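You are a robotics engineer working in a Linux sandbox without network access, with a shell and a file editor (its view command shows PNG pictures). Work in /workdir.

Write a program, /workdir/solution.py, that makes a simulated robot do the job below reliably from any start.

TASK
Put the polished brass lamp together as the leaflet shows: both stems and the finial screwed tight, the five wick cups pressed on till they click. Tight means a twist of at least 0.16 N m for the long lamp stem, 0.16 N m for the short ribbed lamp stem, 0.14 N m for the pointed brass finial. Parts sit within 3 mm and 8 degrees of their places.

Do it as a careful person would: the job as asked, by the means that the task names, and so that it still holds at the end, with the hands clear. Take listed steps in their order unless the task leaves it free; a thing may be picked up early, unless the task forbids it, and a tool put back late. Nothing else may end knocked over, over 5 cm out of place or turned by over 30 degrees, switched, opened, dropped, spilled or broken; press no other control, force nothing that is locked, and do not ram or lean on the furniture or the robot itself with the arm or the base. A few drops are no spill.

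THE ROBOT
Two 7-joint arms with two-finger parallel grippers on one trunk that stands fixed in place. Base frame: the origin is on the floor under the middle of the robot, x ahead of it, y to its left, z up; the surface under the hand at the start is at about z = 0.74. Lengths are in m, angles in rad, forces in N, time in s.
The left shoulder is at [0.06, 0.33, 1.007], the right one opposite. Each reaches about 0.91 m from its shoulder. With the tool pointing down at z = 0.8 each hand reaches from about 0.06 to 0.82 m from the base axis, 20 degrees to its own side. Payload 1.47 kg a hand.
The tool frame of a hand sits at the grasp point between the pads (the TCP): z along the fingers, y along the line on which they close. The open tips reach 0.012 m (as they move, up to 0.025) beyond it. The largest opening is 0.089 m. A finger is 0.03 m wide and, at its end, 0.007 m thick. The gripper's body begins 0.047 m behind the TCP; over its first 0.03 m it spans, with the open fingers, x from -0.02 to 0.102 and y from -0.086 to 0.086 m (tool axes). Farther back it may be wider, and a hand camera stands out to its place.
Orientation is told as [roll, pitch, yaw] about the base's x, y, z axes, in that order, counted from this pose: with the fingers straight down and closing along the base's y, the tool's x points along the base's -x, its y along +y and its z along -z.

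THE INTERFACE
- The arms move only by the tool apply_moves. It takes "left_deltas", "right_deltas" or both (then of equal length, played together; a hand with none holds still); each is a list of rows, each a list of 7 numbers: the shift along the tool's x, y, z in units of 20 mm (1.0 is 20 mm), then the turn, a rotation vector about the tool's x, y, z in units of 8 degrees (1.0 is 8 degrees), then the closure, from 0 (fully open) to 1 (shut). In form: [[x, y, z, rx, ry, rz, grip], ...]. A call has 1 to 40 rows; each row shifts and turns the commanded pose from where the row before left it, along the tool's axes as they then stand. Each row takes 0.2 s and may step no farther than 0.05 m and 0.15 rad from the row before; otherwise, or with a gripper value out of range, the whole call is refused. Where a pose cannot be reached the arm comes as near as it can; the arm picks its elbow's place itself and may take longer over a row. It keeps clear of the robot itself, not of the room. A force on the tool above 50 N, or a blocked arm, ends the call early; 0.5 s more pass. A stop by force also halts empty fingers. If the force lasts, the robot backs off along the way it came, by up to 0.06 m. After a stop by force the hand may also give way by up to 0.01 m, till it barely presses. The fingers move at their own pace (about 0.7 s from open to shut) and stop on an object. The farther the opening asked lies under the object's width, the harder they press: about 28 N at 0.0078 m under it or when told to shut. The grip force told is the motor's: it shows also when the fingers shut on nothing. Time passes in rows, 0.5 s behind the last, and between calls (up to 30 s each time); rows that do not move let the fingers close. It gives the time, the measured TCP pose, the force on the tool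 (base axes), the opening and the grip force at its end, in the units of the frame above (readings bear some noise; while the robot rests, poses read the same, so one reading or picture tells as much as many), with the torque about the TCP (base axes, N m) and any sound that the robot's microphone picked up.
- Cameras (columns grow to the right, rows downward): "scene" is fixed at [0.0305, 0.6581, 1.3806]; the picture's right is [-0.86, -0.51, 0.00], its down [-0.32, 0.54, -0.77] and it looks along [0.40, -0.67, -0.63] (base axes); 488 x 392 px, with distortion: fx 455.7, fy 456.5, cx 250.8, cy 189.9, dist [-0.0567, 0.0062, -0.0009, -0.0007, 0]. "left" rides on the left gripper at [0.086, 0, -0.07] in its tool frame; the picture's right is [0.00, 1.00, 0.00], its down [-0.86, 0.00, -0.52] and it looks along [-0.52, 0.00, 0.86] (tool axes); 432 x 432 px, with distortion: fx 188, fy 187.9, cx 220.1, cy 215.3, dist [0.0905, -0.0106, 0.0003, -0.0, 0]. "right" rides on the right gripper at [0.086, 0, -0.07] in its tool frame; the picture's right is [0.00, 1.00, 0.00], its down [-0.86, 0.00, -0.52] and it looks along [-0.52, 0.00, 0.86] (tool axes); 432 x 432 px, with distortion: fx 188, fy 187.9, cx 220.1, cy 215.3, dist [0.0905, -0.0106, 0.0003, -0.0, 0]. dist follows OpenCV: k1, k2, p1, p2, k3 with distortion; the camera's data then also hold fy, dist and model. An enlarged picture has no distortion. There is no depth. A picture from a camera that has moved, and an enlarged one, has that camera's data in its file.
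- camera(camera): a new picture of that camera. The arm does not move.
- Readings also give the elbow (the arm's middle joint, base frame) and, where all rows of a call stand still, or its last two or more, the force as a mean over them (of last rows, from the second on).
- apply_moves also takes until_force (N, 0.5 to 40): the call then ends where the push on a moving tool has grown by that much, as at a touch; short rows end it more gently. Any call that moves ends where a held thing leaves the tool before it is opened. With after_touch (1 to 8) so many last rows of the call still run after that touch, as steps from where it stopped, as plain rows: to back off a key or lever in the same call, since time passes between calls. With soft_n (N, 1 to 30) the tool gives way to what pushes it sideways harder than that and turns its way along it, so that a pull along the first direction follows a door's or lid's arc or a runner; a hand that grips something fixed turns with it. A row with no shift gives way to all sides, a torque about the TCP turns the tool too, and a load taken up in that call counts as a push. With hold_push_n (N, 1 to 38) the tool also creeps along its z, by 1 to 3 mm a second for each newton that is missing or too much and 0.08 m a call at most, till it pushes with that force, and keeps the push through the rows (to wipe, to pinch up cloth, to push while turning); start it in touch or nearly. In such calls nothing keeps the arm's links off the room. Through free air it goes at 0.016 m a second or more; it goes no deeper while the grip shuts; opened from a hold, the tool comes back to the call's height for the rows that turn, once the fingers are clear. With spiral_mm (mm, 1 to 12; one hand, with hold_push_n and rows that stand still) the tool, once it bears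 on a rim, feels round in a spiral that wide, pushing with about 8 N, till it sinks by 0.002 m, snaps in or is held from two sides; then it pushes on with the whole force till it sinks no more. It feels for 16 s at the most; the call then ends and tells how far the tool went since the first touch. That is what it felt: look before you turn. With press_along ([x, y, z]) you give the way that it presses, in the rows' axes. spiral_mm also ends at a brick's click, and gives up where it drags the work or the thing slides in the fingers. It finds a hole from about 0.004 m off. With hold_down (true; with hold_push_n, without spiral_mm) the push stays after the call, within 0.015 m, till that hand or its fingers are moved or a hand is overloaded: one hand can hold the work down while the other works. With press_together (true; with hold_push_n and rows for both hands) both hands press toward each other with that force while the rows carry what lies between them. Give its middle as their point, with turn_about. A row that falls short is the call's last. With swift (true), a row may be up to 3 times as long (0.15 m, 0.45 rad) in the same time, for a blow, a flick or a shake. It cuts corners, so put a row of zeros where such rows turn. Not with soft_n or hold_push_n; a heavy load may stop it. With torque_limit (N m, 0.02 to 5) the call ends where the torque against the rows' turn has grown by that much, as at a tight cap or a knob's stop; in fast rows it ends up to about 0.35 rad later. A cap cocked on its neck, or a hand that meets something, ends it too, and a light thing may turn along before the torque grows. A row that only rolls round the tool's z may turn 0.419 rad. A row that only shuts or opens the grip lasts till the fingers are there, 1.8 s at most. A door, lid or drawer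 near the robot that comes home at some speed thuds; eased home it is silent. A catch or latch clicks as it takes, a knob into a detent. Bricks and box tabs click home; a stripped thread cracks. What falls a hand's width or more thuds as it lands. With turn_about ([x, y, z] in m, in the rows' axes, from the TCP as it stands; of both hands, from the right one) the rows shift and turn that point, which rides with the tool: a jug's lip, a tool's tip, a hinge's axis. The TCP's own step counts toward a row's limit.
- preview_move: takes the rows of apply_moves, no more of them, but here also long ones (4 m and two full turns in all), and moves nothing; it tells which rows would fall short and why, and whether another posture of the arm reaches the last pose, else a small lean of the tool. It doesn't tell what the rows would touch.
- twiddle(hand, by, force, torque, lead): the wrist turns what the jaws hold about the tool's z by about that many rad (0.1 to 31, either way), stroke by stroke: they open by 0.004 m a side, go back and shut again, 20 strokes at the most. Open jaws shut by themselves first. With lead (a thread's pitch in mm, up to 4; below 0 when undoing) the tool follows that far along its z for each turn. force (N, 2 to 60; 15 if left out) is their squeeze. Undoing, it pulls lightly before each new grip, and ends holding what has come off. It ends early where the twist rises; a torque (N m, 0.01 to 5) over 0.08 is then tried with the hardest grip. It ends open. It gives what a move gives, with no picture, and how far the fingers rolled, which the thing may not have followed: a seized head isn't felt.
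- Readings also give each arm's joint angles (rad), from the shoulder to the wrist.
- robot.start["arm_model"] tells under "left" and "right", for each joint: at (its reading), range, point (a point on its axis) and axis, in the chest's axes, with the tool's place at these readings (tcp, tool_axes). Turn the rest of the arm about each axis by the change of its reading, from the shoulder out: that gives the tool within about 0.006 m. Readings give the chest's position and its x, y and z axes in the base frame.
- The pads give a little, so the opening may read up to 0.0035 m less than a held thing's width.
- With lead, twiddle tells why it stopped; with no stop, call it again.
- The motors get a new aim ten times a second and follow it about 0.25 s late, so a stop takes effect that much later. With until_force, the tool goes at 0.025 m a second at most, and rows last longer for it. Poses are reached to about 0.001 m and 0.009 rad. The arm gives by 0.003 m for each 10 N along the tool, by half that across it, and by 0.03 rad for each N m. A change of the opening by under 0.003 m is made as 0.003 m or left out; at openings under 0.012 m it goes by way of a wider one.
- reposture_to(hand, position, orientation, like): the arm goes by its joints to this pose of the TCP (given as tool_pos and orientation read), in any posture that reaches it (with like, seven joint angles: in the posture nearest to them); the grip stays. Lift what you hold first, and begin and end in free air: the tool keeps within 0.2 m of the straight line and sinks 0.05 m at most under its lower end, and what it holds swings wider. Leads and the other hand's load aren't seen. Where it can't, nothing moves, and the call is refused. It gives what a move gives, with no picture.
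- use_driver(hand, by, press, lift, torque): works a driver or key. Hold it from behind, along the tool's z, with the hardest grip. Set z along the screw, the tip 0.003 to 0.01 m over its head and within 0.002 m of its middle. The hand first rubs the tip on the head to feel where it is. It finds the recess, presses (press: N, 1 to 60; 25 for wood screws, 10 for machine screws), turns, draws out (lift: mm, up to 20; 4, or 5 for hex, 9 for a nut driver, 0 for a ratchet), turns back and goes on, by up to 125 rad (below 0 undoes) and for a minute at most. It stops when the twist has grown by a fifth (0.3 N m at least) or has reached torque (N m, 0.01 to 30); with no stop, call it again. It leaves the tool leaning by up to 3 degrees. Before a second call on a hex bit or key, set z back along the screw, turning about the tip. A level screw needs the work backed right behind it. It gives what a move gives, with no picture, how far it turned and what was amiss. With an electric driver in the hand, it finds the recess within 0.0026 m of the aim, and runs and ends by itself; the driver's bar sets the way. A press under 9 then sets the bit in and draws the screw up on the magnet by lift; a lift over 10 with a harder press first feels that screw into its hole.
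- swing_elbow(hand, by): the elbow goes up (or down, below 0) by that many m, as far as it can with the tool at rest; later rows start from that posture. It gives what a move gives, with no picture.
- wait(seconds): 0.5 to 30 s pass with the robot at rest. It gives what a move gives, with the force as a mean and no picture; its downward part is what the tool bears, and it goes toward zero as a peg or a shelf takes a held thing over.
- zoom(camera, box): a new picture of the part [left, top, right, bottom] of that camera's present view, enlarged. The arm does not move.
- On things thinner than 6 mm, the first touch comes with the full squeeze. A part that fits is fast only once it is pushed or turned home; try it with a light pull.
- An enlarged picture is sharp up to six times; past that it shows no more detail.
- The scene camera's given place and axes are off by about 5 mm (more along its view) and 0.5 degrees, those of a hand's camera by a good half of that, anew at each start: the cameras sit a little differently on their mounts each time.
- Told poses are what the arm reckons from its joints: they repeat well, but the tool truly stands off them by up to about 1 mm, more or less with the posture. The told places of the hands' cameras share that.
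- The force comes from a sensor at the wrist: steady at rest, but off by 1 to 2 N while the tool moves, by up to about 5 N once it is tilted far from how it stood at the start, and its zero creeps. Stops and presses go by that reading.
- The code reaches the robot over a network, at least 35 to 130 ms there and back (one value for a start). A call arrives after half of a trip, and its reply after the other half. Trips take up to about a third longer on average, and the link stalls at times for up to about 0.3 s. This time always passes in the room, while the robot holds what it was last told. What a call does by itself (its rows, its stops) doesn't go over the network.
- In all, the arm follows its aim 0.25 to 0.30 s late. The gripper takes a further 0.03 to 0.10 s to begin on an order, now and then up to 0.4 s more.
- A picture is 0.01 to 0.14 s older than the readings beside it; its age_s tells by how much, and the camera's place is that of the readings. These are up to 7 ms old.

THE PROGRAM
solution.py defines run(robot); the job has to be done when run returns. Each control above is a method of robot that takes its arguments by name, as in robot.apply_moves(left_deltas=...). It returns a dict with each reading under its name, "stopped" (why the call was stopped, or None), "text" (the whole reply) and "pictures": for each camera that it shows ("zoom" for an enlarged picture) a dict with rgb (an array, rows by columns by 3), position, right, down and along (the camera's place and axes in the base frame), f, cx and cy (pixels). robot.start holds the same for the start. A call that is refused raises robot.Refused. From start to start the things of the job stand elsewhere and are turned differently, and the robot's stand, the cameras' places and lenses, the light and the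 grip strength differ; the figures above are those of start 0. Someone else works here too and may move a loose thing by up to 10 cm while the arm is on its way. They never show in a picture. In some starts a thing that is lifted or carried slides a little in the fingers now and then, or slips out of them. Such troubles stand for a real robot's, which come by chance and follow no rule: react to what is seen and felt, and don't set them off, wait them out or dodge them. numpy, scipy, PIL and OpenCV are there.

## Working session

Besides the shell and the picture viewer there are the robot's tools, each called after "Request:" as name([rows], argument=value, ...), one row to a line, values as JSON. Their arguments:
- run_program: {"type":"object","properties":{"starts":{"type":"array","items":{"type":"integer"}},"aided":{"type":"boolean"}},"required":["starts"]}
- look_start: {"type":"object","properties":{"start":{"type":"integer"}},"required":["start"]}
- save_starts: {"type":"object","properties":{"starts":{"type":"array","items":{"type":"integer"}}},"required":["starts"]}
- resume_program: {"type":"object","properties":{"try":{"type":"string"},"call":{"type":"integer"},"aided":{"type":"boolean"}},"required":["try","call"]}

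Start 0 reads:
clock: 0.0
left_tool_pos: [0.3852, 0.0704, 1.0827]
left_orientation: [0.0, 0.0, 0.002]
left_wrist_force: [0.0, 0.0, 0.0]
left_ft_torque: [0.0, 0.0, 0.0]
left_grip_width: 0.0887
left_grip_force: 0.0
left_joint angles: [0.696, -0.209, -0.021, 1.932, -0.003, 1.421, -2.463]
left_elbow: [0.053, 0.3371, 1.305]
right_tool_pos: [0.4079, -0.2194, 1.0941]
right_orientation: [0.002, -0.002, -0.002]
right_wrist_force: [0.0, 0.0, 0.0]
right_ft_torque: [0.0, 0.0, 0.0]
right_grip_width: 0.0887
right_grip_force: 0.2
right_joint angles: [1.375, -0.6, -0.764, 2.032, -0.401, 1.567, -2.433]
right_elbow: [0.0702, -0.4691, 1.27]
chest position: [-0.0, -0.0, 1.0071]
chest axes: [[1.0, 0.0004, 0.0], [-0.0004, 1.0, 0.0], [0.0, 0.0, 1.0]]
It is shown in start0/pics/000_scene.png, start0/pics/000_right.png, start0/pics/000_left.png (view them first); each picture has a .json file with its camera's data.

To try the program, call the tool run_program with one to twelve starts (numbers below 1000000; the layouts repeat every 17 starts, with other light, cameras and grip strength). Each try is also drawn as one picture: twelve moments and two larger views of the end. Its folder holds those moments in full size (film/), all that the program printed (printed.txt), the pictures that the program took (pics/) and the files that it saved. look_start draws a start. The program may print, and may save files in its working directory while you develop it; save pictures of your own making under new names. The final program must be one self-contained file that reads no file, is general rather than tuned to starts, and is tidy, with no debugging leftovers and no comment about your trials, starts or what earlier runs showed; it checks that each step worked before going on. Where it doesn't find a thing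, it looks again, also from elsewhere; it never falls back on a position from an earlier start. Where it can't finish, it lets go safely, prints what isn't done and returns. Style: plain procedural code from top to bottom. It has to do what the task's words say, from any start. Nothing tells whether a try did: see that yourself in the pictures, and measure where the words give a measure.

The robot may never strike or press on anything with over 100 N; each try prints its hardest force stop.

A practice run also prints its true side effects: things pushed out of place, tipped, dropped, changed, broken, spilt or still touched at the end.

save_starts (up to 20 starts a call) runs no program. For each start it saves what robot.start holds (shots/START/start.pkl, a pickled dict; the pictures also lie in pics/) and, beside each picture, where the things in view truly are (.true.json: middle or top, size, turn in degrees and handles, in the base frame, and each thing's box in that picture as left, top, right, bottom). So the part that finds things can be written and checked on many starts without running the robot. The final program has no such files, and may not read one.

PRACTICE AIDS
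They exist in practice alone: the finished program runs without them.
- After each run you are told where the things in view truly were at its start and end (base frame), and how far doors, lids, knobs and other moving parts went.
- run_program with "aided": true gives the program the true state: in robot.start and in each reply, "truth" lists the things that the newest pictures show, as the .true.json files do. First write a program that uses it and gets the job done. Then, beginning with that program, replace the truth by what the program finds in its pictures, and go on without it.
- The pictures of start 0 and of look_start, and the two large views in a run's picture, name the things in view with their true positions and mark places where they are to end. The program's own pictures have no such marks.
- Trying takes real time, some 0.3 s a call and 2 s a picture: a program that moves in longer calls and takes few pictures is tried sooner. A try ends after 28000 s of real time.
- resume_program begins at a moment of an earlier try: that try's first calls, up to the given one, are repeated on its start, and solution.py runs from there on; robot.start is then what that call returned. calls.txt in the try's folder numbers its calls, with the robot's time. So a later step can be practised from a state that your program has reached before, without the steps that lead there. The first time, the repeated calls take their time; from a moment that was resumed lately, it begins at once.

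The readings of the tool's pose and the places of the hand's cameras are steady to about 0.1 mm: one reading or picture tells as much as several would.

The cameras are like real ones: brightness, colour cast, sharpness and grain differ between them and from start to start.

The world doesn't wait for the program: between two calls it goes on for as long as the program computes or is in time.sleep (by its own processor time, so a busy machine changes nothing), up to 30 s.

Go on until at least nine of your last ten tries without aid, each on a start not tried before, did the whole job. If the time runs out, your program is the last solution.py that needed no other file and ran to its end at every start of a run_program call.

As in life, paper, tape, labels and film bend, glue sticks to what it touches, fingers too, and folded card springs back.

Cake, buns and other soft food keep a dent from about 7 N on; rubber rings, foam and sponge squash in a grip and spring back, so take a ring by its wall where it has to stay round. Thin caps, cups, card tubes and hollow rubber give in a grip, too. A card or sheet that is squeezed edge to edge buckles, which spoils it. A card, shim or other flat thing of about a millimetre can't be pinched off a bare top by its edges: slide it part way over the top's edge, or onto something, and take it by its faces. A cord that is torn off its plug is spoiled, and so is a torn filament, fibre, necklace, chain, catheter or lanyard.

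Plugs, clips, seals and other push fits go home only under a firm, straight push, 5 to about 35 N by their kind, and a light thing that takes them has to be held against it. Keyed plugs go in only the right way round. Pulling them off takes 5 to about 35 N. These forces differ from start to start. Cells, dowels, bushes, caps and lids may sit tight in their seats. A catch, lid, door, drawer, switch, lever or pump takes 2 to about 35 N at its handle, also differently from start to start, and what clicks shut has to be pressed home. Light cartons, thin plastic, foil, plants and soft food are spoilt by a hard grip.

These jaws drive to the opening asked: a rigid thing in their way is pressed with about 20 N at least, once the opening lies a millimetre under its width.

```bash
cd /workdir; ls -laR . | head -50; cat start0/pics/*.json; nproc; free -g; python3 -c "import cv2, scipy, numpy; print(cv2.__version__, scipy.__version__, numpy.__version__)"
```

```text
.:
total 16
drwxr-xr-x  4 agent agent 4096 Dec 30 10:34 .
drwxr-xr-x 22 root  root  4096 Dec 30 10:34 ..
drwxr-xr-x  2 agent agent 4096 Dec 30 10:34 pics
drwxr-xr-x  3 agent agent 4096 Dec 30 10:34 start0

./pics:
total 8
drwxr-xr-x 2 agent agent 4096 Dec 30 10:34 .
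drwxr-xr-x 4 agent agent 4096 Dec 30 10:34 ..

./start0:
total 12
drwxr-xr-x 3 agent agent 4096 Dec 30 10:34 .
drwxr-xr-x 4 agent agent 4096 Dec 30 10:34 ..
drwxr-xr-x 2 agent agent 4096 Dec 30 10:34 pics

./start0/pics:
total 860
drwxr-xr-x 2 agent agent   4096 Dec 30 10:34 .
drwxr-xr-x 3 agent agent   4096 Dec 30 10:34 ..
-rw-r--r-- 1 agent agent    271 Jan  1  1970 000_left.json
-rw-r--r-- 1 agent agent 286472 Jan  1  1970 000_left.png
-rw-r--r-- 1 agent agent    272 Jan  1  1970 000_right.json
-rw-r--r-- 1 agent agent 269910 Jan  1  1970 000_right.png
-rw-r--r-- 1 agent agent    279 Jan  1  1970 000_scene.json
-rw-r--r-- 1 agent agent 301457 Jan  1  1970 000_scene.png
{"position": [0.2996, 0.0701, 1.1525], "right": [-0.0011, 1.0, 0.0001], "down": [0.8558, 0.0008, 0.5172], "along": [0.5172, 0.0007, -0.8558], "f": 188.0, "cx": 220.1, "cy": 215.3, "fy": 187.9, "dist": [0.0905, -0.0106, 0.0003, -0.0, 0], "model": "radial", "age_s": 0.072}{"position": [0.3215, -0.2195, 1.1632], "right": [0.0016, 1.0, 0.0011], "down": [0.8546, -0.0019, 0.5193], "along": [0.5193, 0.0001, -0.8546], "f": 188.0, "cx": 220.1, "cy": 215.3, "fy": 187.9, "dist": [0.0905, -0.0106, 0.0003, -0.0, 0], "model": "radial", "age_s": 0.086}{"position": [0.0305, 0.6581, 1.3806], "right": [-0.8599, -0.5104, 0.0], "down": [-0.3228, 0.5439, -0.7746], "along": [0.3954, -0.6661, -0.6325], "f": 455.7, "cx": 250.8, "cy": 189.9, "fy": 456.5, "dist": [-0.0567, 0.0062, -0.0009, -0.0007, 0], "model": "radial", "age_s": 0.101}2
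               total        used        free      shared  buff/cache   available
Mem:               3           0           3           0           0           3
Swap:              0           0           0
4.12.0 1.16.1 2.3.5
```

View /workdir/start0/pics/000_scene.png

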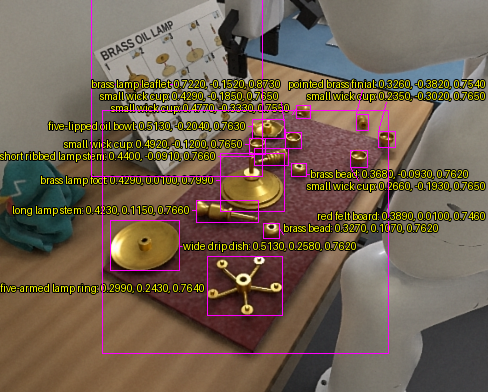

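View /workdir/start0/pics/000_left.png

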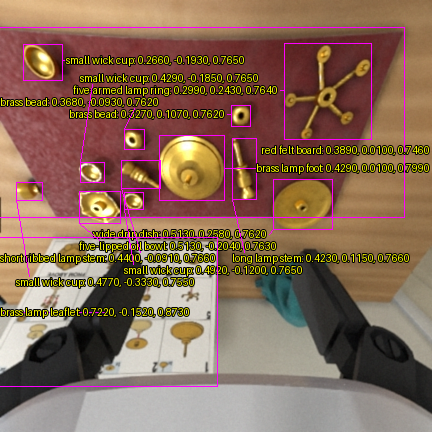

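View /workdir/start0/pics/000_right.png

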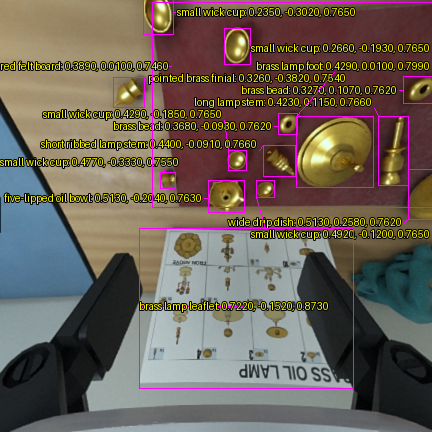

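Request:
save_starts(starts=[0,1,2,3,4,5,6,7,8,9,10,11,12,13,14,15,16])

```text
shots/0: start.pkl, pics/000_scene.true.json, pics/000_right.true.json, pics/000_left.true.json
shots/1: start.pkl, pics/000_scene.true.json, pics/000_right.true.json, pics/000_left.true.json
shots/2: start.pkl, pics/000_scene.true.json, pics/000_right.true.json, pics/000_left.true.json
shots/3: start.pkl, pics/000_scene.true.json, pics/000_right.true.json, pics/000_left.true.json
shots/4: start.pkl, pics/000_scene.true.json, pics/000_right.true.json, pics/000_left.true.json
shots/5: start.pkl, pics/000_scene.true.json, pics/000_right.true.json, pics/000_left.true.json
shots/6: start.pkl, pics/000_scene.true.json, pics/000_right.true.json, pics/000_left.true.json
shots/7: start.pkl, pics/000_scene.true.json, pics/000_right.true.json, pics/000_left.true.json
shots/8: start.pkl, pics/000_scene.true.json, pics/000_right.true.json, pics/000_left.true.json
shots/9: start.pkl, pics/000_scene.true.json, pics/000_right.true.json, pics/000_left.true.json
shots/10: start.pkl, pics/000_scene.true.json, pics/000_right.true.json, pics/000_left.true.json
shots/11: start.pkl, pics/000_scene.true.json, pics/000_right.true.json, pics/000_left.true.json
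shots/12: start.pkl, pics/000_scene.true.json, pics/000_right.true.json, pics/000_left.true.json
shots/13: start.pkl, pics/000_scene.true.json, pics/000_right.true.json, pics/000_left.true.json
shots/14: start.pkl, pics/000_scene.true.json, pics/000_right.true.json, pics/000_left.true.json
shots/15: start.pkl, pics/000_scene.true.json, pics/000_right.true.json, pics/000_left.true.json
shots/16: start.pkl, pics/000_scene.true.json, pics/000_right.true.json, pics/000_left.true.json
```

```bash
cd /workdir; ls -R shots/0; cat shots/0/pics/000_scene.true.json; echo; python3 -c "
import pickle
s=pickle.load(open('shots/0/start.pkl','rb'))
for k,v in s.items():
    if k=='pictures':
        for c,p in v.items(): print(c,{a:(b.shape if a=='rgb' else b) for a,b in p.items()})
    else: print(k,':',v)
"
```

```text
shots/0:
pics
start.pkl

shots/0/pics:
000_left.json
000_left.png
000_left.true.json
000_right.json
000_right.png
000_right.true.json
000_scene.json
000_scene.png
000_scene.true.json
{"time_s": 0.0, "things": [{"name": "wide drip dish", "centre": [0.513, 0.258, 0.762], "size": [0.127, 0.127, 0.02], "yaw": -38.0, "tilt": 0, "foot_top_z": [0.752, 0.772], "box": [110, 220, 179, 270]}, {"name": "brass bead", "centre": [0.327, 0.107, 0.762], "size": [0.032, 0.032, 0.02], "yaw": 6.0, "tilt": 0, "foot_top_z": [0.752, 0.772], "box": [263, 223, 279, 238]}, {"name": "five-armed lamp ring", "centre": [0.299, 0.243, 0.764], "size": [0.125, 0.119, 0.024], "yaw": 110.0, "tilt": 0, "foot_top_z": [0.752, 0.776], "box": [207, 256, 282, 315]}, {"name": "brass bead", "centre": [0.368, -0.093, 0.762], "size": [0.032, 0.032, 0.02], "yaw": -164.0, "tilt": 0, "foot_top_z": [0.752, 0.772], "box": [291, 163, 306, 176]}, {"name": "five-lipped oil bowl", "centre": [0.513, -0.204, 0.763], "size":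 [0.079, 0.079, 0.022], "yaw": 94.0, "tilt": 0, "foot_top_z": [0.752, 0.774], "box": [252, 119, 284, 138]}, {"name": "long lamp stem", "centre": [0.423, 0.115, 0.766], "size": [0.032, 0.032, 0.122], "yaw": -80.0, "tilt": 91, "foot_top_z": [0.746, 0.787], "box": [196, 200, 258, 222]}, {"name": "short ribbed lamp stem", "centre": [0.44, -0.091, 0.766], "size": [0.032, 0.032, 0.074], "yaw": -21.0, "tilt": 93, "foot_top_z": [0.745, 0.787], "box": [254, 148, 288, 165]}, {"name": "small wick cup", "centre": [0.235, -0.302, 0.765], "size": [0.036, 0.034, 0.026], "yaw": -6.0, "tilt": 0, "foot_top_z": [0.752, 0.778], "box": [378, 131, 395, 147]}, {"name": "small wick cup", "centre": [0.492, -0.12, 0.765], "size": [0.036, 0.034, 0.026], "yaw": 150.0, "tilt": 0, "foot_top_z": [0.752, 0.778], "box": [249, 138, 265, 154]}, {"name": "small wick cup", "centre": [0.266, -0.193, 0.765], "size": [0.036, 0.034, 0.026], "yaw": -99.0, "tilt": 0, "foot_top_z": [0.752, 0.778], "box": [350, 150, 367, 167]}, {"name": "small wick cup", "centre": [0.477, -0.333, 0.755], "size": [0.036, 0.034, 0.026], "yaw": -129.0, "tilt": 67, "foot_top_z": [0.729, 0.78], "box": [296, 105, 310, 118]}, {"name": "small wick cup", "centre": [0.429, -0.185, 0.765], "size": [0.036, 0.034, 0.026], "yaw": 26.0, "tilt": 0, "foot_top_z": [0.752, 0.778], "box": [285, 132, 301, 148]}, {"name": "pointed brass finial", "centre": [0.326, -0.382, 0.754], "size": [0.027, 0.027, 0.056], "yaw": 32.0, "tilt": 90, "foot_top_z": [0.735, 0.772], "box": [356, 114, 368, 130]}, {"name": "brass lamp foot", "centre": [0.429, 0.01, 0.799], "size": [0.136, 0.136, 0.094], "yaw": 90.0, "tilt": 0, "foot_top_z": [0.752, 0.846], "box": [220, 153, 284, 211]}, {"name": "red felt board", "centre": [0.389, 0.01, 0.746], "size": [0.66, 0.32, 0.012], "yaw":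 -90.0, "tilt": 0, "foot_top_z": [0.74, 0.752], "box": [102, 110, 388, 353]}, {"name": "brass lamp leaflet", "centre": [0.722, -0.152, 0.873], "size": [0.42, 0.193, 0.265], "yaw": -92.0, "tilt": 0, "foot_top_z": [0.74, 1.005], "box": [91, -2, 262, 176]}]}
stopped : None
text : clock: 0.0
left_tool_pos: [0.3852, 0.0704, 1.0827]
left_orientation: [0.0, 0.0, 0.002]
left_wrist_force: [0.0, 0.0, 0.0]
left_ft_torque: [0.0, 0.0, 0.0]
left_grip_width: 0.0887
left_grip_force: 0.0
left_joint angles: [0.696, -0.209, -0.021, 1.932, -0.003, 1.421, -2.463]
left_elbow: [0.053, 0.3371, 1.305]
right_tool_pos: [0.4079, -0.2194, 1.0941]
right_orientation: [0.002, -0.002, -0.002]
right_wrist_force: [0.0, 0.0, 0.0]
right_ft_torque: [0.0, 0.0, 0.0]
right_grip_width: 0.0887
right_grip_force: 0.2
right_joint angles: [1.375, -0.6, -0.764, 2.032, -0.401, 1.567, -2.433]
right_elbow: [0.0702, -0.4691, 1.27]
chest position: [-0.0, -0.0, 1.0071]
chest axes: [[1.0, 0.0004, 0.0], [-0.0004, 1.0, 0.0], [0.0, 0.0, 1.0]]
clock : 0.0
left_tool_pos : [0.3852, 0.0704, 1.0827]
left_orientation : [0.0, 0.0, 0.002]
left_wrist_force : [0.0, 0.0, 0.0]
left_ft_torque : [0.0, 0.0, 0.0]
left_grip_width : 0.0887
left_grip_force : 0.0
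left_joint angles : [0.696, -0.209, -0.021, 1.932, -0.003, 1.421, -2.463]
left_elbow : [0.053, 0.3371, 1.305]
right_tool_pos : [0.4079, -0.2194, 1.0941]
right_orientation : [0.002, -0.002, -0.002]
right_wrist_force : [0.0, 0.0, 0.0]
right_ft_torque : [0.0, 0.0, 0.0]
right_grip_width : 0.0887
right_grip_force : 0.2
right_joint angles : [1.375, -0.6, -0.764, 2.032, -0.401, 1.567, -2.433]
right_elbow : [0.0702, -0.4691, 1.27]
chest position : [-0.0, -0.0, 1.0071]
chest axes : [[1.0, 0.0004, 0.0], [-0.0004, 1.0, 0.0], [0.0, 0.0, 1.0]]
scene {'position': array([0.0305, 0.6581, 1.3806]), 'right': array([-0.8599, -0.5104,  0.    ]), 'down': array([-0.3228,  0.5439, -0.7746]), 'along': array([ 0.3954, -0.6661, -0.6325]), 'f': 455.7, 'cx': 250.8, 'cy': 189.9, 'fy': 456.5, 'dist': array([-0.0567,  0.0062, -0.0009, -0.0007,  0.    ]), 'model': 'radial', 'age_s': 0.101, 'rgb': (392, 488, 3)}
right {'position': array([ 0.3215, -0.2195,  1.1632]), 'right': array([0.0016, 1.    , 0.0011]), 'down': array([ 0.8546, -0.0019,  0.5193]), 'along': array([ 5.193e-01,  1.000e-04, -8.546e-01]), 'f': 188.0, 'cx': 220.1, 'cy': 215.3, 'fy': 187.9, 'dist': array([ 0.0905, -0.0106,  0.0003, -0.    ,  0.    ]), 'model': 'radial', 'age_s': 0.086, 'rgb': (432, 432, 3)}
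left {'position': array([0.2996, 0.0701, 1.1525]), 'right': array([-1.1e-03,  1.0e+00,  1.0e-04]), 'down': array([8.558e-01, 8.000e-04, 5.172e-01]), 'along': array([ 5.172e-01,  7.000e-04, -8.558e-01]), 'f': 188.0, 'cx': 220.1, 'cy': 215.3, 'fy': 187.9, 'dist': array([ 0.0905, -0.0106,  0.0003, -0.    ,  0.    ]), 'model': 'radial', 'age_s': 0.072, 'rgb': (432, 432, 3)}
arm_model : {'left': {'at': [0.69708, -0.20996, -0.02077, 1.93173, -0.00401, 1.42052, -2.46336], 'range': [[-3.05433, 3.05433], [-2.02458, 2.05949], [-3.05433, 3.05433], [-0.05236, 3.15905], [-3.05433, 3.05433], [-1.65806, 3.10669], [-3.05433, 3.05433]], 'point': [[0.06, 0.33, 0.0], [0.06, 0.33, 0.0], [0.0132, 0.3692, 0.2866], [0.0532, 0.3371, 0.2975], [0.3263, 0.1178, 0.3226], [0.3263, 0.1178, 0.3226], [0.3855, 0.0702, 0.2255]], 'axis': [[0.0, 0.0, -1.0], [0.642, 0.7667, 0.0], [0.1599, -0.1339, -0.978], [0.6263, 0.7796, -0.0043], [-0.7703, 0.6197, 0.1504], [0.6268, 0.7792, -0.0003], [0.0008, -0.0002, 1.0]], 'slides': [False, False, False, False, False, False, False], 'tcp': [0.3854, 0.0702, 0.0757], 'tool_axes': [[-1.0, -0.0008, 0.0008], [-0.0008, 1.0, 0.0002], [-0.0008, 0.0002, -1.0]]}, 'right': {'at': [1.37497, -0.60092, -0.76376, 2.03209, -0.40177, 1.56713, -2.43316], 'range': [[-3.05433, 3.05433], [-2.02458, 2.05949], [-3.05433, 3.05433], [-0.05236, 3.15905], [-3.05433, 3.05433], [-1.65806, 3.10669], [-3.05433, 3.05433]], 'point': [[0.06, -0.33, 0.0], [0.06, -0.33, 0.0], [0.0278, -0.4925, 0.2417], [0.0695, -0.4689, 0.2631], [0.3496, -0.2693, 0.3339], [0.3496, -0.2693, 0.3339], [0.4076, -0.2198, 0.2371]], 'axis': [[0.0, 0.0, 1.0], [-0.9809, 0.1945, 0.0], [-0.11, -0.5545, 0.8249], [-0.5974, 0.7001, 0.391], [0.7603, 0.6496, -0.0016], [-0.6496, 0.7603, -0.0001], [0.0017, 0.0013, -1.0]], 'slides': [False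, False, False, False, False, False, False], 'tcp': [0.4078, -0.2196, 0.0873], 'tool_axes': [[-1.0, 0.0014, -0.0017], [0.0014, 1.0, 0.0013], [0.0017, 0.0013, -1.0]]}}
```

```bash
cd /workdir; python3 -c "
import cv2,numpy as np
ims=[cv2.imread(f'shots/{i}/pics/000_scene.png') for i in range(17)]
print([i.shape for i in ims])
def mont(ims,n):
    h=max(i.shape[0] for i in ims);w=max(i.shape[1] for i in ims)
    rows=(len(ims)+n-1)//n
    M=np.zeros((rows*h,n*w,3),np.uint8)
    for k,i in enumerate(ims): M[k//n*h:k//n*h+i.shape[0],k%n*w:k%n*w+i.shape[1]]=i
    return M
cv2.imwrite('/tmp/m1.png',mont(ims[:9],3));cv2.imwrite('/tmp/m2.png',mont(ims[9:],3))
"
```

```text
[(392, 488, 3), (392, 488, 3), (392, 488, 3), (392, 488, 3), (392, 488, 3), (392, 488, 3), (392, 488, 3), (392, 488, 3), (392, 488, 3), (392, 488, 3), (392, 488, 3), (392, 488, 3), (392, 488, 3), (392, 488, 3), (392, 488, 3), (392, 488, 3), (392, 488, 3)]
```

View /tmp/m1.png

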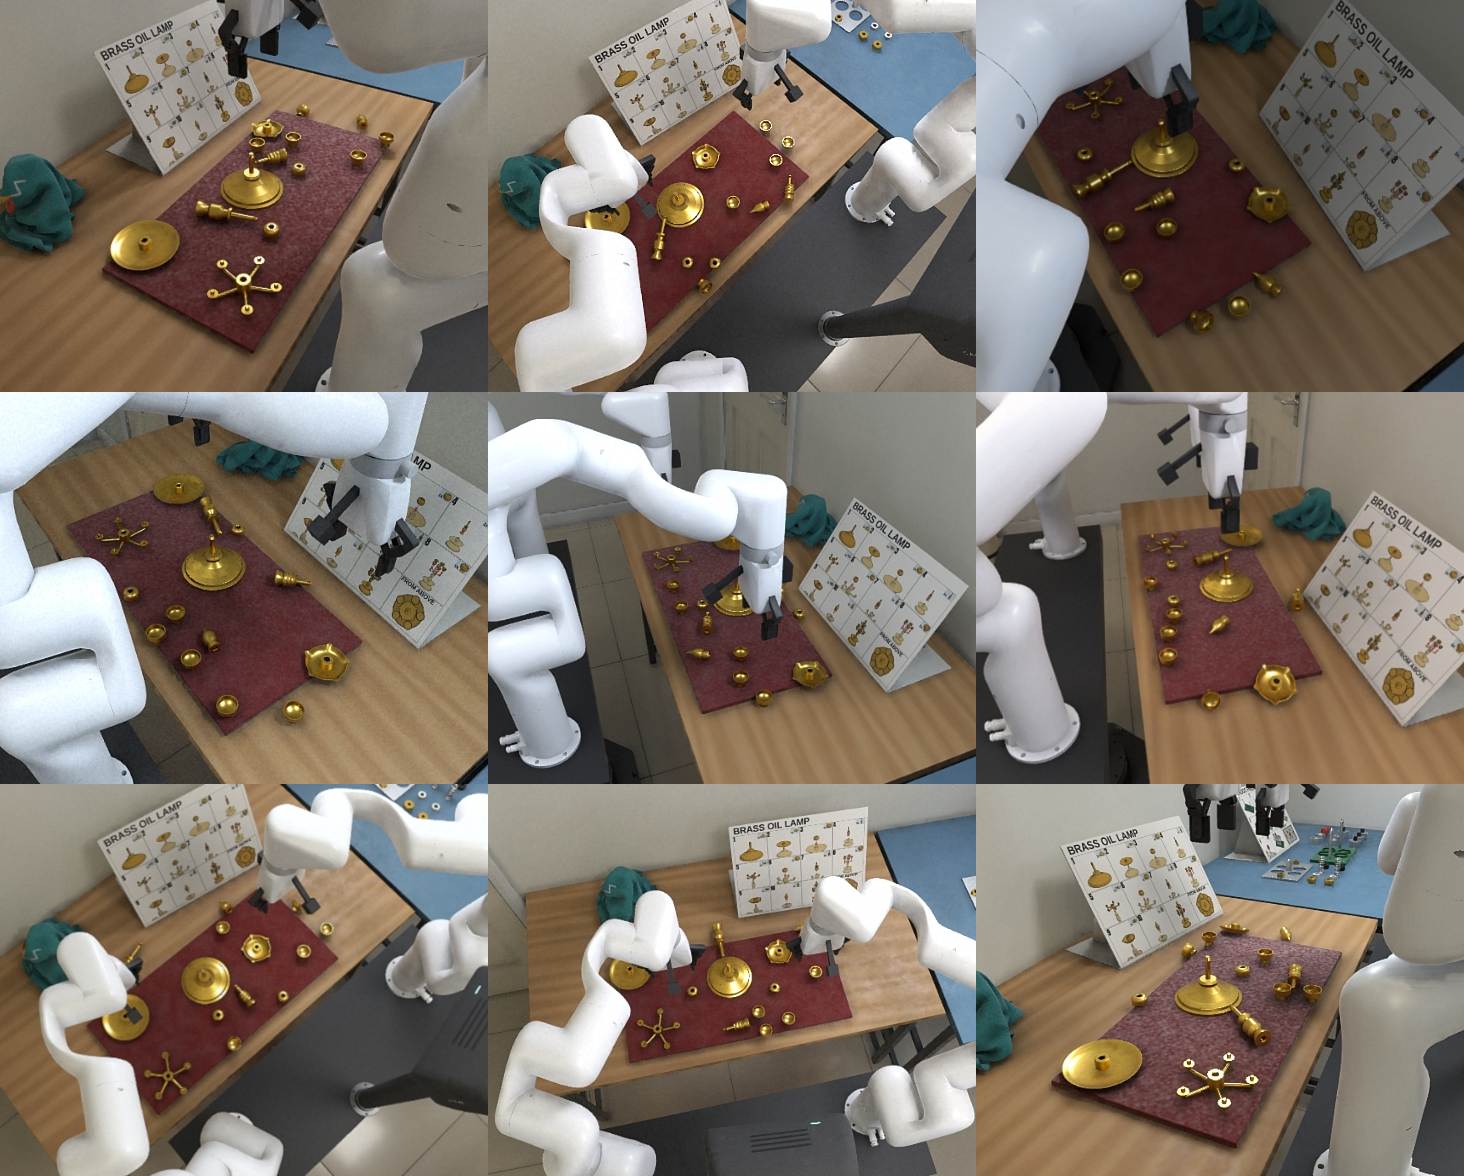

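```bash
cd /workdir; python3 -c "
import json
for i in range(17):
    T={}
    t=json.load(open(f'shots/{i}/pics/000_scene.true.json'))['things']
    print('---',i,len(t))
    for o in sorted(t,key=lambda o:o['name']):
        print(' ',o['name'][:22].ljust(22),o['centre'],o['size'],int(o['yaw']),o['tilt'])
" | head -120
```

```text
--- 0 16
  brass bead             [0.327, 0.107, 0.762] [0.032, 0.032, 0.02] 6 0
  brass bead             [0.368, -0.093, 0.762] [0.032, 0.032, 0.02] -164 0
  brass lamp foot        [0.429, 0.01, 0.799] [0.136, 0.136, 0.094] 90 0
  brass lamp leaflet     [0.722, -0.152, 0.873] [0.42, 0.193, 0.265] -92 0
  five-armed lamp ring   [0.299, 0.243, 0.764] [0.125, 0.119, 0.024] 110 0
  five-lipped oil bowl   [0.513, -0.204, 0.763] [0.079, 0.079, 0.022] 94 0
  long lamp stem         [0.423, 0.115, 0.766] [0.032, 0.032, 0.122] -80 91
  pointed brass finial   [0.326, -0.382, 0.754] [0.027, 0.027, 0.056] 32 90
  red felt board         [0.389, 0.01, 0.746] [0.66, 0.32, 0.012] -90 0
  short ribbed lamp stem [0.44, -0.091, 0.766] [0.032, 0.032, 0.074] -21 93
  small wick cup         [0.235, -0.302, 0.765] [0.036, 0.034, 0.026] -6 0
  small wick cup         [0.492, -0.12, 0.765] [0.036, 0.034, 0.026] 150 0
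  small wick cup         [0.266, -0.193, 0.765] [0.036, 0.034, 0.026] -99 0
  small wick cup         [0.477, -0.333, 0.755] [0.036, 0.034, 0.026] -129 67
  small wick cup         [0.429, -0.185, 0.765] [0.036, 0.034, 0.026] 26 0
  wide drip dish         [0.513, 0.258, 0.762] [0.127, 0.127, 0.02] -38 0
--- 1 16
  brass bead             [0.289, 0.157, 0.762] [0.032, 0.032, 0.02] 6 0
  brass bead             [0.236, 0.106, 0.762] [0.032, 0.032, 0.02] -5 0
  brass lamp foot        [0.429, 0.06, 0.799] [0.136, 0.136, 0.094] 90 0
  brass lamp leaflet     [0.726, -0.203, 0.873] [0.42, 0.193, 0.265] -98 0
  five-armed lamp ring   [0.334, 0.36, 0.764] [0.125, 0.119, 0.024] 75 0
  five-lipped oil bowl   [0.485, -0.092, 0.763] [0.079, 0.079, 0.022] -172 0
  long lamp stem         [0.391, 0.164, 0.769] [0.032, 0.032, 0.122] 116 89
  pointed brass finial   [0.262, -0.089, 0.765] [0.027, 0.027, 0.056] -18 90
  red felt board         [0.389, 0.06, 0.746] [0.66, 0.32, 0.012] -90 0
  short ribbed lamp stem [0.244, -0.195, 0.766] [0.032, 0.032, 0.074] 44 89
  small wick cup         [0.323, -0.047, 0.765] [0.036, 0.034, 0.026] 66 0
  small wick cup         [0.215, 0.166, 0.755] [0.036, 0.034, 0.026] 90 69
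  small wick cup         [0.346, -0.302, 0.753] [0.036, 0.034, 0.026] -81 0
  small wick cup         [0.433, -0.294, 0.753] [0.036, 0.034, 0.026] 169 0
  small wick cup         [0.328, -0.227, 0.765] [0.036, 0.034, 0.026] 162 0
  wide drip dish         [0.544, 0.234, 0.762] [0.127, 0.127, 0.02] 5 0
--- 2 15
  brass bead             [0.337, 0.031, 0.762] [0.032, 0.032, 0.02] 166 0
  brass bead             [0.577, -0.156, 0.762] [0.032, 0.032, 0.02] -21 0
  brass lamp foot        [0.479, -0.04, 0.799] [0.136, 0.136, 0.094] 90 0
  five-armed lamp ring   [0.416, 0.171, 0.764] [0.125, 0.119, 0.024] 85 0
  five-lipped oil bowl   [0.578, -0.263, 0.763] [0.079, 0.079, 0.022] -106 0
  long lamp stem         [0.345, -0.043, 0.767] [0.032, 0.032, 0.122] 7 91
  pointed brass finial   [0.482, -0.389, 0.754] [0.027, 0.027, 0.056] -162 86
  red felt board         [0.439, -0.04, 0.746] [0.66, 0.32, 0.012] -90 0
  short ribbed lamp stem [0.397, -0.147, 0.766] [0.032, 0.032, 0.074] 173 93
  small wick cup         [0.289, -0.271, 0.765] [0.036, 0.034, 0.026] 169 0
  small wick cup         [0.306, -0.172, 0.765] [0.036, 0.034, 0.026] 135 0
  small wick cup         [0.388, -0.214, 0.765] [0.036, 0.034, 0.026] -86 0
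  small wick cup         [0.416, -0.403, 0.753] [0.036, 0.034, 0.026] 148 0
  small wick cup         [0.352, -0.385, 0.755] [0.036, 0.034, 0.026] -152 65
  wide drip dish         [0.593, 0.198, 0.762] [0.127, 0.127, 0.02] -138 0
--- 3 16
  brass bead             [0.588, 0.022, 0.762] [0.032, 0.032, 0.02] 123 0
  brass bead             [0.298, -0.01, 0.762] [0.032, 0.032, 0.02] -9 0
  brass lamp foot        [0.479, -0.04, 0.799] [0.136, 0.136, 0.094] 90 0
  brass lamp leaflet     [0.777, -0.237, 0.873] [0.42, 0.193, 0.265] -92 0
  five-armed lamp ring   [0.373, 0.157, 0.764] [0.125, 0.119, 0.024] -84 0
  five-lipped oil bowl   [0.502, -0.369, 0.763] [0.079, 0.079, 0.022] 57 0
  long lamp stem         [0.563, 0.089, 0.767] [0.032, 0.032, 0.122] -108 91
  pointed brass finial   [0.363, -0.198, 0.765] [0.027, 0.027, 0.056] -99 90
  red felt board         [0.439, -0.04, 0.746] [0.66, 0.32, 0.012] -90 0
  short ribbed lamp stem [0.584, -0.179, 0.766] [0.032, 0.032, 0.074] -46 93
  small wick cup         [0.286, -0.136, 0.765] [0.036, 0.034, 0.026] 98 0
  small wick cup         [0.34, -0.118, 0.765] [0.036, 0.034, 0.026] 105 0
  small wick cup         [0.307, -0.225, 0.765] [0.036, 0.034, 0.026] 3 0
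  small wick cup         [0.305, -0.34, 0.765] [0.036, 0.034, 0.026] 153 0
  small wick cup         [0.392, -0.409, 0.753] [0.036, 0.034, 0.026] -73 0
  wide drip dish         [0.564, 0.242, 0.762] [0.127, 0.127, 0.02] -114 0
--- 4 16
  brass bead             [0.481, -0.036, 0.762] [0.032, 0.032, 0.02] -6 0
  brass bead             [0.717, -0.148, 0.75] [0.032, 0.032, 0.02] 1 0
  brass lamp foot        [0.579, -0.04, 0.799] [0.136, 0.136, 0.094] 90 0
  brass lamp leaflet     [0.873, -0.244, 0.873] [0.42, 0.193, 0.265] -87 0
  five-armed lamp ring   [0.449, 0.193, 0.764] [0.125, 0.119, 0.024] 110 0
  five-lipped oil bowl   [0.642, -0.359, 0.763] [0.079, 0.079, 0.022] -87 0
  long lamp stem         [0.694, -0.067, 0.766] [0.032, 0.032, 0.122] 135 91
  pointed brass finial   [0.417, -0.212, 0.766] [0.027, 0.027, 0.056] 59 90
  red felt board         [0.539, -0.04, 0.746] [0.66, 0.32, 0.012] -90 0
  short ribbed lamp stem [0.472, -0.109, 0.766] [0.032, 0.032, 0.074] -2 93
  small wick cup         [0.426, 0.06, 0.765] [0.036, 0.034, 0.026] 77 0
  small wick cup         [0.423, -0.037, 0.765] [0.036, 0.034, 0.026] -52 0
  small wick cup         [0.512, -0.252, 0.765] [0.036, 0.034, 0.026] -121 0
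  small wick cup         [0.517, -0.386, 0.753] [0.036, 0.034, 0.026] 10 0
  small wick cup         [0.485, -0.325, 0.765] [0.036, 0.034, 0.026] 41 0
  wide drip dish         [0.668, 0.249, 0.762] [0.127, 0.127, 0.02] -155 0
--- 5 16
  brass bead             [0.355, 0.128, 0.762] [0.032, 0.032, 0.02] 165 0
  brass bead             [0.338, -0.031, 0.762] [0.032, 0.032, 0.02] 9 0
  brass lamp foot        [0.479, 0.01, 0.799] [0.136, 0.136, 0.094] 90 0
  brass lamp leaflet     [0.77, -0.259, 0.873] [0.42, 0.193, 0.265] -87 0
  five-armed lamp ring   [0.349, 0.243, 0.764] [0.125, 0.119, 0.024] 110 0
  five-lipped oil bowl   [0.492, -0.332, 0.759] [0.079, 0.079, 0.022] 127 18
  long lamp stem         [0.475, 0.143, 0.767] [0.032, 0.032, 0.122] 21 91
  pointed brass finial   [0.42, -0.15, 0.765] [0.027, 0.027, 0.056] 36 90
  red felt board         [0.439, 0.01, 0.746] [0.66, 0.32, 0.012] -90 0
  short ribbed lamp stem [0.638, -0.08, 0.754] [0.032, 0.032, 0.074] -28 94
  small wick cup         [0.291, 0.045, 0.765] [0.036, 0.034, 0.026] 17 0
  small wick cup         [0.331, -0.096, 0.765] [0.036, 0.034, 0.026] -117 0
  small wick cup         [0.364, -0.334, 0.755] [0.036, 0.034, 0.026] -135 67
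  small wick cup         [0.31, -0.154, 0.765] [0.036, 0.034, 0.026] 165 0
  small wick cup         [0.3, -0.225, 0.765] [0.036, 0.034, 0.026] 88 0
  wide drip dish         [0.586, 0.247, 0.762] [0.127, 0.127, 0.02] -13 0
--- 6 16
  brass bead             [0.327, 0.149, 0.762] [0.032, 0.032, 0.02] -12 0
  brass bead             [0.25, -0.02, 0.762] [0.032, 0.032, 0.02] -124 0
  brass lamp foot        [0.429, 0.11, 0.799] [0.136, 0.136, 0.094] 90 0
  five-armed lamp ring   [0.287, 0.349, 0.764] [0.125, 0.119, 0.024] 168 0
  five-lipped oil bowl   [0.404, -0.059, 0.763] [0.079, 0.079, 0.022] 71 0
  long lamp stem         [0.619, 0.237, 0.755] [0.032, 0.032, 0.122] -162 91
  pointed brass finial   [0.568, -0.079, 0.753] [0.027, 0.027, 0.056] -32 116
  red felt board         [0.389, 0.11, 0.746] [0.66, 0.32, 0.012] -90 0
  short ribbed lamp stem [0.323, 0.06, 0.766] [0.032, 0.032, 0.074] -74 93
  small wick cup         [0.238, 0.168, 0.765] [0.036, 0.034, 0.026] -101 0
  small wick cup         [0.511, -0.025, 0.765] [0.036, 0.034, 0.026] 32 0
  small wick cup         [0.306, -0.15, 0.765] [0.036, 0.034, 0.026] 120 0
  small wick cup         [0.315, -0.251, 0.753] [0.036, 0.034, 0.026] 2 0
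  small wick cup         [0.428, -0.236, 0.755] [0.036, 0.034, 0.026] -159 64Traceback (most recent call last):
  File "<string>", line 8, in <module>
    print(' ',o['name'][:22].ljust(22),o['centre'],o['size'],int(o['yaw']),o['tilt'])
                                                   ~^^^^^^^^
KeyError: 'size'
```

```bash
cd /workdir; python3 -c "
import json
for i in range(6,17):
    T={}
    for c in ['scene','left','right']:
        for o in json.load(open(f'shots/{i}/pics/000_{c}.true.json'))['things']:
            if 'size' not in o: print('   ??',c,o); continue
            T[(o['name'],tuple(o['centre']))]=o
    print('---',i,len(T))
    for o in sorted(T.values(),key=lambda o:o['name']):
        print(' ',o['name'][:22].ljust(22),o['centre'],int(o['yaw']),o['tilt'])
"
```

```text
   ?? scene {'name': 'teal t-shirt', 'centre': [0.778, 0.39, 0.775], 'corners': [[0.669, 0.458, 0.744], [0.75, 0.29, 0.746], [0.88, 0.327, 0.747], [0.816, 0.475, 0.75]], 'top_z': 0.868, 'own_corners': [[0.697, 0.395, 0.742], [0.773, 0.413, 0.741], [0.794, 0.292, 0.741], [0.717, 0.463, 0.743]], 'lies_open': 0.17, 'neck': [0.87, 0.338, 0.742], 'box': [22, 132, 84, 208]}
   ?? left {'name': 'teal t-shirt', 'centre': [0.778, 0.39, 0.775], 'corners': [[0.669, 0.458, 0.744], [0.75, 0.29, 0.746], [0.88, 0.327, 0.747], [0.816, 0.475, 0.75]], 'top_z': 0.868, 'own_corners': [[0.697, 0.395, 0.742], [0.773, 0.413, 0.741], [0.794, 0.292, 0.741], [0.717, 0.463, 0.743]], 'lies_open': 0.17, 'neck': [0.87, 0.338, 0.742], 'box': [206, 243, 286, 331]}
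   ?? right {'name': 'teal t-shirt', 'centre': [0.778, 0.39, 0.775], 'corners': [[0.669, 0.458, 0.744], [0.75, 0.29, 0.746], [0.88, 0.327, 0.747], [0.816, 0.475, 0.75]], 'top_z': 0.868, 'own_corners': [[0.697, 0.395, 0.742], [0.773, 0.413, 0.741], [0.794, 0.292, 0.741], [0.717, 0.463, 0.743]], 'lies_open': 0.17, 'neck': [0.87, 0.338, 0.742], 'box': [338, 249, 433, 328]}
--- 6 15
  brass bead             [0.327, 0.149, 0.762] -12 0
  brass bead             [0.25, -0.02, 0.762] -124 0
  brass lamp foot        [0.429, 0.11, 0.799] 90 0
  five-armed lamp ring   [0.287, 0.349, 0.764] 168 0
  five-lipped oil bowl   [0.404, -0.059, 0.763] 71 0
  long lamp stem         [0.619, 0.237, 0.755] -162 91
  pointed brass finial   [0.568, -0.079, 0.753] -32 116
  red felt board         [0.389, 0.11, 0.746] -90 0
  short ribbed lamp stem [0.323, 0.06, 0.766] -74 93
  small wick cup         [0.238, 0.168, 0.765] -101 0
  small wick cup         [0.511, -0.025, 0.765] 32 0
  small wick cup         [0.306, -0.15, 0.765] 120 0
  small wick cup         [0.315, -0.251, 0.753] 2 0
  small wick cup         [0.428, -0.236, 0.755] -159 64
  wide drip dish         [0.49, 0.343, 0.762] -143 0
--- 7 16
  brass bead             [0.502, 0.077, 0.762] -152 0
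  brass bead             [0.462, -0.164, 0.762] 67 0
  brass lamp foot        [0.529, -0.04, 0.799] 90 0
  brass lamp leaflet     [0.823, -0.323, 0.873] -91 0
  five-armed lamp ring   [0.399, 0.193, 0.764] 110 0
  five-lipped oil bowl   [0.577, -0.206, 0.763] 7 0
  long lamp stem         [0.651, -0.035, 0.765] 52 81
  pointed brass finial   [0.645, -0.296, 0.765] -165 90
  red felt board         [0.489, -0.04, 0.746] -90 0
  short ribbed lamp stem [0.368, -0.029, 0.766] 21 93
  small wick cup         [0.394, -0.1, 0.765] 90 0
  small wick cup         [0.335, -0.108, 0.765] -74 0
  small wick cup         [0.482, -0.295, 0.765] 8 0
  small wick cup         [0.571, -0.394, 0.755] -18 69
  small wick cup         [0.356, -0.18, 0.765] -135 0
  wide drip dish         [0.611, 0.251, 0.762] -50 0
--- 8 16
  brass bead             [0.543, 0.085, 0.762] 8 0
  brass bead             [0.404, -0.11, 0.762] 90 0
  brass lamp foot        [0.429, 0.01, 0.799] 90 0
  brass lamp leaflet     [0.734, -0.263, 0.873] -100 0
  five-armed lamp ring   [0.299, 0.243, 0.764] 110 0
  five-lipped oil bowl   [0.516, -0.332, 0.759] -25 19
  long lamp stem         [0.319, 0.079, 0.766] 43 91
  pointed brass finial   [0.38, -0.354, 0.753] -58 90
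  red felt board         [0.389, 0.01, 0.746] -90 0
  short ribbed lamp stem [0.287, -0.111, 0.766] 174 93
  small wick cup         [0.294, -0.05, 0.765] 90 0
  small wick cup         [0.236, -0.066, 0.765] 50 0
  small wick cup         [0.54, -0.227, 0.765] -135 0
  small wick cup         [0.38, -0.19, 0.765] 39 0
  small wick cup         [0.562, -0.165, 0.755] -91 69
  wide drip dish         [0.491, 0.278, 0.762] 138 0
--- 9 16
  brass bead             [0.32, 0.169, 0.762] 10 0
  brass bead             [0.257, 0.006, 0.762] 173 0
  brass lamp foot        [0.429, 0.01, 0.799] 90 0
  brass lamp leaflet     [0.73, -0.247, 0.873] -101 0
  five-armed lamp ring   [0.31, 0.33, 0.764] -52 0
  five-lipped oil bowl   [0.514, -0.29, 0.763] 154 0
  long lamp stem         [0.552, 0.132, 0.767] -10 91
  pointed brass finial   [0.25, -0.144, 0.765] -27 90
  red felt board         [0.389, 0.01, 0.746] -90 0
  short ribbed lamp stem [0.375, -0.101, 0.766] 90 93
  small wick cup         [0.236, -0.072, 0.765] 63 0
  small wick cup         [0.252, 0.055, 0.765] 2 0
  small wick cup         [0.404, -0.162, 0.765] -87 0
  small wick cup         [0.373, -0.284, 0.765] 92 0
  small wick cup         [0.546, -0.137, 0.765] 40 0
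  wide drip dish         [0.477, 0.236, 0.762] 86 0
--- 10 16
  brass bead             [0.587, 0.067, 0.762] 80 0
  brass bead             [0.553, -0.054, 0.762] -1 0
  brass lamp foot        [0.479, 0.06, 0.799] 90 0
  brass lamp leaflet     [0.743, -0.19, 0.873] -90 0
  five-armed lamp ring   [0.358, 0.358, 0.764] -74 0
  five-lipped oil bowl   [0.565, -0.218, 0.763] -32 0
  long lamp stem         [0.62, 0.163, 0.756] 39 89
  pointed brass finial   [0.39, -0.26, 0.766] -59 90
  red felt board         [0.439, 0.06, 0.746] -90 0
  short ribbed lamp stem [0.607, -0.072, 0.757] -84 88
  small wick cup         [0.344, 0.0, 0.765] 90 0
  small wick cup         [0.284, -0.055, 0.765] -90 0
  small wick cup         [0.456, -0.202, 0.765] 21 0
  small wick cup         [0.466, -0.282, 0.754] -114 4
  small wick cup         [0.314, -0.268, 0.765] 21 0
  wide drip dish         [0.609, 0.293, 0.76] 19 13
--- 11 16
  brass bead             [0.287, 0.182, 0.762] -18 0
  brass bead             [0.27, 0.091, 0.762] -33 0
  brass lamp foot        [0.429, 0.06, 0.799] 90 0
  brass lamp leaflet     [0.665, -0.147, 0.873] -90 0
  five-armed lamp ring   [0.305, 0.345, 0.764] -65 0
  five-lipped oil bowl   [0.346, -0.207, 0.763] -2 0
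  long lamp stem         [0.406, 0.165, 0.767] 180 91
  pointed brass finial   [0.462, -0.317, 0.754] 91 90
  red felt board         [0.389, 0.06, 0.746] -90 0
  short ribbed lamp stem [0.518, -0.057, 0.766] -73 93
  small wick cup         [0.264, -0.008, 0.765] 31 0
  small wick cup         [0.323, -0.016, 0.765] 2 0
  small wick cup         [0.313, -0.287, 0.753] -28 0
  small wick cup         [0.25, -0.208, 0.765] 16 0
  small wick cup         [0.439, -0.094, 0.765] 88 0
  wide drip dish         [0.539, 0.304, 0.762] -61 0
--- 12 16
  brass bead             [0.394, 0.085, 0.762] 90 0
  brass bead             [0.295, 0.023, 0.762] 17 0
  brass lamp foot        [0.479, -0.04, 0.799] 90 0
  brass lamp leaflet     [0.756, -0.239, 0.873] -89 0
  five-armed lamp ring   [0.348, 0.213, 0.764] 50 0
  five-lipped oil bowl   [0.516, -0.237, 0.763] 18 0
  long lamp stem         [0.523, 0.074, 0.767] -11 91
  pointed brass finial   [0.61, -0.434, 0.754] 122 90
  red felt board         [0.439, -0.04, 0.746] -90 0
  short ribbed lamp stem [0.559, -0.153, 0.766] -50 93
  small wick cup         [0.287, -0.1, 0.765] -45 0
  small wick cup         [0.425, -0.147, 0.765] -159 0
  small wick cup         [0.314, -0.212, 0.765] 126 0
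  small wick cup         [0.374, -0.385, 0.753] 103 0
  small wick cup         [0.513, -0.398, 0.753] -18 0
  wide drip dish         [0.54, 0.258, 0.762] -108 0
--- 13 16
  brass bead             [0.364, 0.014, 0.762] 46 0
  brass bead             [0.533, -0.189, 0.762] -41 0
  brass lamp foot        [0.429, -0.09, 0.799] 90 0
  brass lamp leaflet     [0.72, -0.378, 0.873] -90 0
  five-armed lamp ring   [0.299, 0.143, 0.764] 110 0
  five-lipped oil bowl   [0.529, -0.347, 0.763] 175 0
  long lamp stem         [0.333, -0.099, 0.766] 2 91
  pointed brass finial   [0.347, -0.27, 0.766] 28 90
  red felt board         [0.389, -0.09, 0.746] -90 0
  short ribbed lamp stem [0.238, -0.112, 0.766] -52 93
  small wick cup         [0.284, -0.023, 0.765] 180 0
  small wick cup         [0.3, -0.163, 0.765] -65 0
  small wick cup         [0.379, -0.448, 0.753] -176 0
  small wick cup         [0.264, -0.435, 0.753] -66 0
  small wick cup         [0.357, -0.39, 0.765] 178 0
  wide drip dish         [0.565, 0.126, 0.759] -177 11
--- 14 16
  brass bead             [0.482, 0.217, 0.762] 118 0
  brass bead             [0.408, -0.08, 0.762] -163 0
  brass lamp foot        [0.479, 0.06, 0.799] 90 0
  brass lamp leaflet     [0.793, -0.126, 0.873] -85 0
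  five-armed lamp ring   [0.399, 0.337, 0.764] -179 0
  five-lipped oil bowl   [0.543, -0.268, 0.763] 179 0
  long lamp stem         [0.342, 0.071, 0.767] 172 91
  pointed brass finial   [0.335, -0.289, 0.754] -91 85
  red felt board         [0.439, 0.06, 0.746] -90 0
  short ribbed lamp stem [0.661, -0.084, 0.754] 155 93
  small wick cup         [0.294, -0.126, 0.765] -179 0
  small wick cup         [0.298, -0.235, 0.765] 128 0
  small wick cup         [0.526, -0.083, 0.765] -93 0
  small wick cup         [0.446, -0.19, 0.765] 158 0
  small wick cup         [0.393, -0.265, 0.765] 73 0
  wide drip dish         [0.608, 0.246, 0.76] -29 13
--- 15 16
  brass bead             [0.309, 0.1, 0.762] -78 0
  brass bead             [0.233, -0.048, 0.762] 72 0
  brass lamp foot        [0.429, 0.06, 0.799] 90 0
  brass lamp leaflet     [0.721, -0.115, 0.873] -91 0
  five-armed lamp ring   [0.307, 0.34, 0.764] 47 0
  five-lipped oil bowl   [0.522, -0.217, 0.763] -165 0
  long lamp stem         [0.545, 0.071, 0.765] -26 81
  pointed brass finial   [0.262, -0.126, 0.766] 29 90
  red felt board         [0.389, 0.06, 0.746] -90 0
  short ribbed lamp stem [0.247, 0.171, 0.766] 25 93
  small wick cup         [0.246, 0.054, 0.765] 180 0
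  small wick cup         [0.481, -0.074, 0.765] 23 0
  small wick cup         [0.332, -0.312, 0.753] 40 0
  small wick cup         [0.265, -0.297, 0.753] 58 0
  small wick cup         [0.305, -0.235, 0.765] -136 0
  wide drip dish         [0.487, 0.274, 0.762] 3 0
--- 16 16
  brass bead             [0.374, 0.021, 0.762] -74 0
  brass bead             [0.298, -0.118, 0.762] -23 0
  brass lamp foot        [0.479, 0.01, 0.799] 90 0
  brass lamp leaflet     [0.736, -0.278, 0.873] -86 0
  five-armed lamp ring   [0.351, 0.265, 0.764] 107 0
  five-lipped oil bowl   [0.439, -0.258, 0.763] 175 0
  long lamp stem         [0.411, 0.131, 0.767] 38 91
  pointed brass finial   [0.366, -0.292, 0.765] 126 90
  red felt board         [0.439, 0.01, 0.746] -90 0
  short ribbed lamp stem [0.572, -0.121, 0.766] -98 93
  small wick cup         [0.292, -0.058, 0.765] -108 0
  small wick cup         [0.369, -0.066, 0.765] -109 0
  small wick cup         [0.32, -0.351, 0.753] -174 0
  small wick cup         [0.523, -0.154, 0.765] -168 0
  small wick cup         [0.422, -0.351, 0.753] 172 0
  wide drip dish         [0.612, 0.242, 0.759] 101 12
```

```bash
cd /workdir; cat > solution.py <<'E'
import numpy as np
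def run(robot):
    for box in ([1260-976,0,488,280],):
        pass
    s=robot.start
    r=robot.zoom(camera="scene",box=[230,15,400,140])
    print(r["text"])
    print({k:(v if k!='rgb' else v.shape) for k,v in r["pictures"]["zoom"].items()})
    for x in (235,285,330):
        for y in (25,75):
            r=robot.zoom(camera="scene",box=[x,y,x+70,y+65])
    r=robot.apply_moves(right_deltas=[[0,0,0,0,0,0,0]])
    print(r["text"]); print(r.keys()); print(r["pictures"].keys())
    r=robot.preview_move(right_deltas=[[0,0,10,0,0,0,0],[0,0,0,0,10,0,0],[-30,0,0,0,0,0,0]])
    print(r["text"]); print(r.keys())
    print([a for a in dir(robot) if not a.startswith('_')])
E
```

```text
(no output)
```

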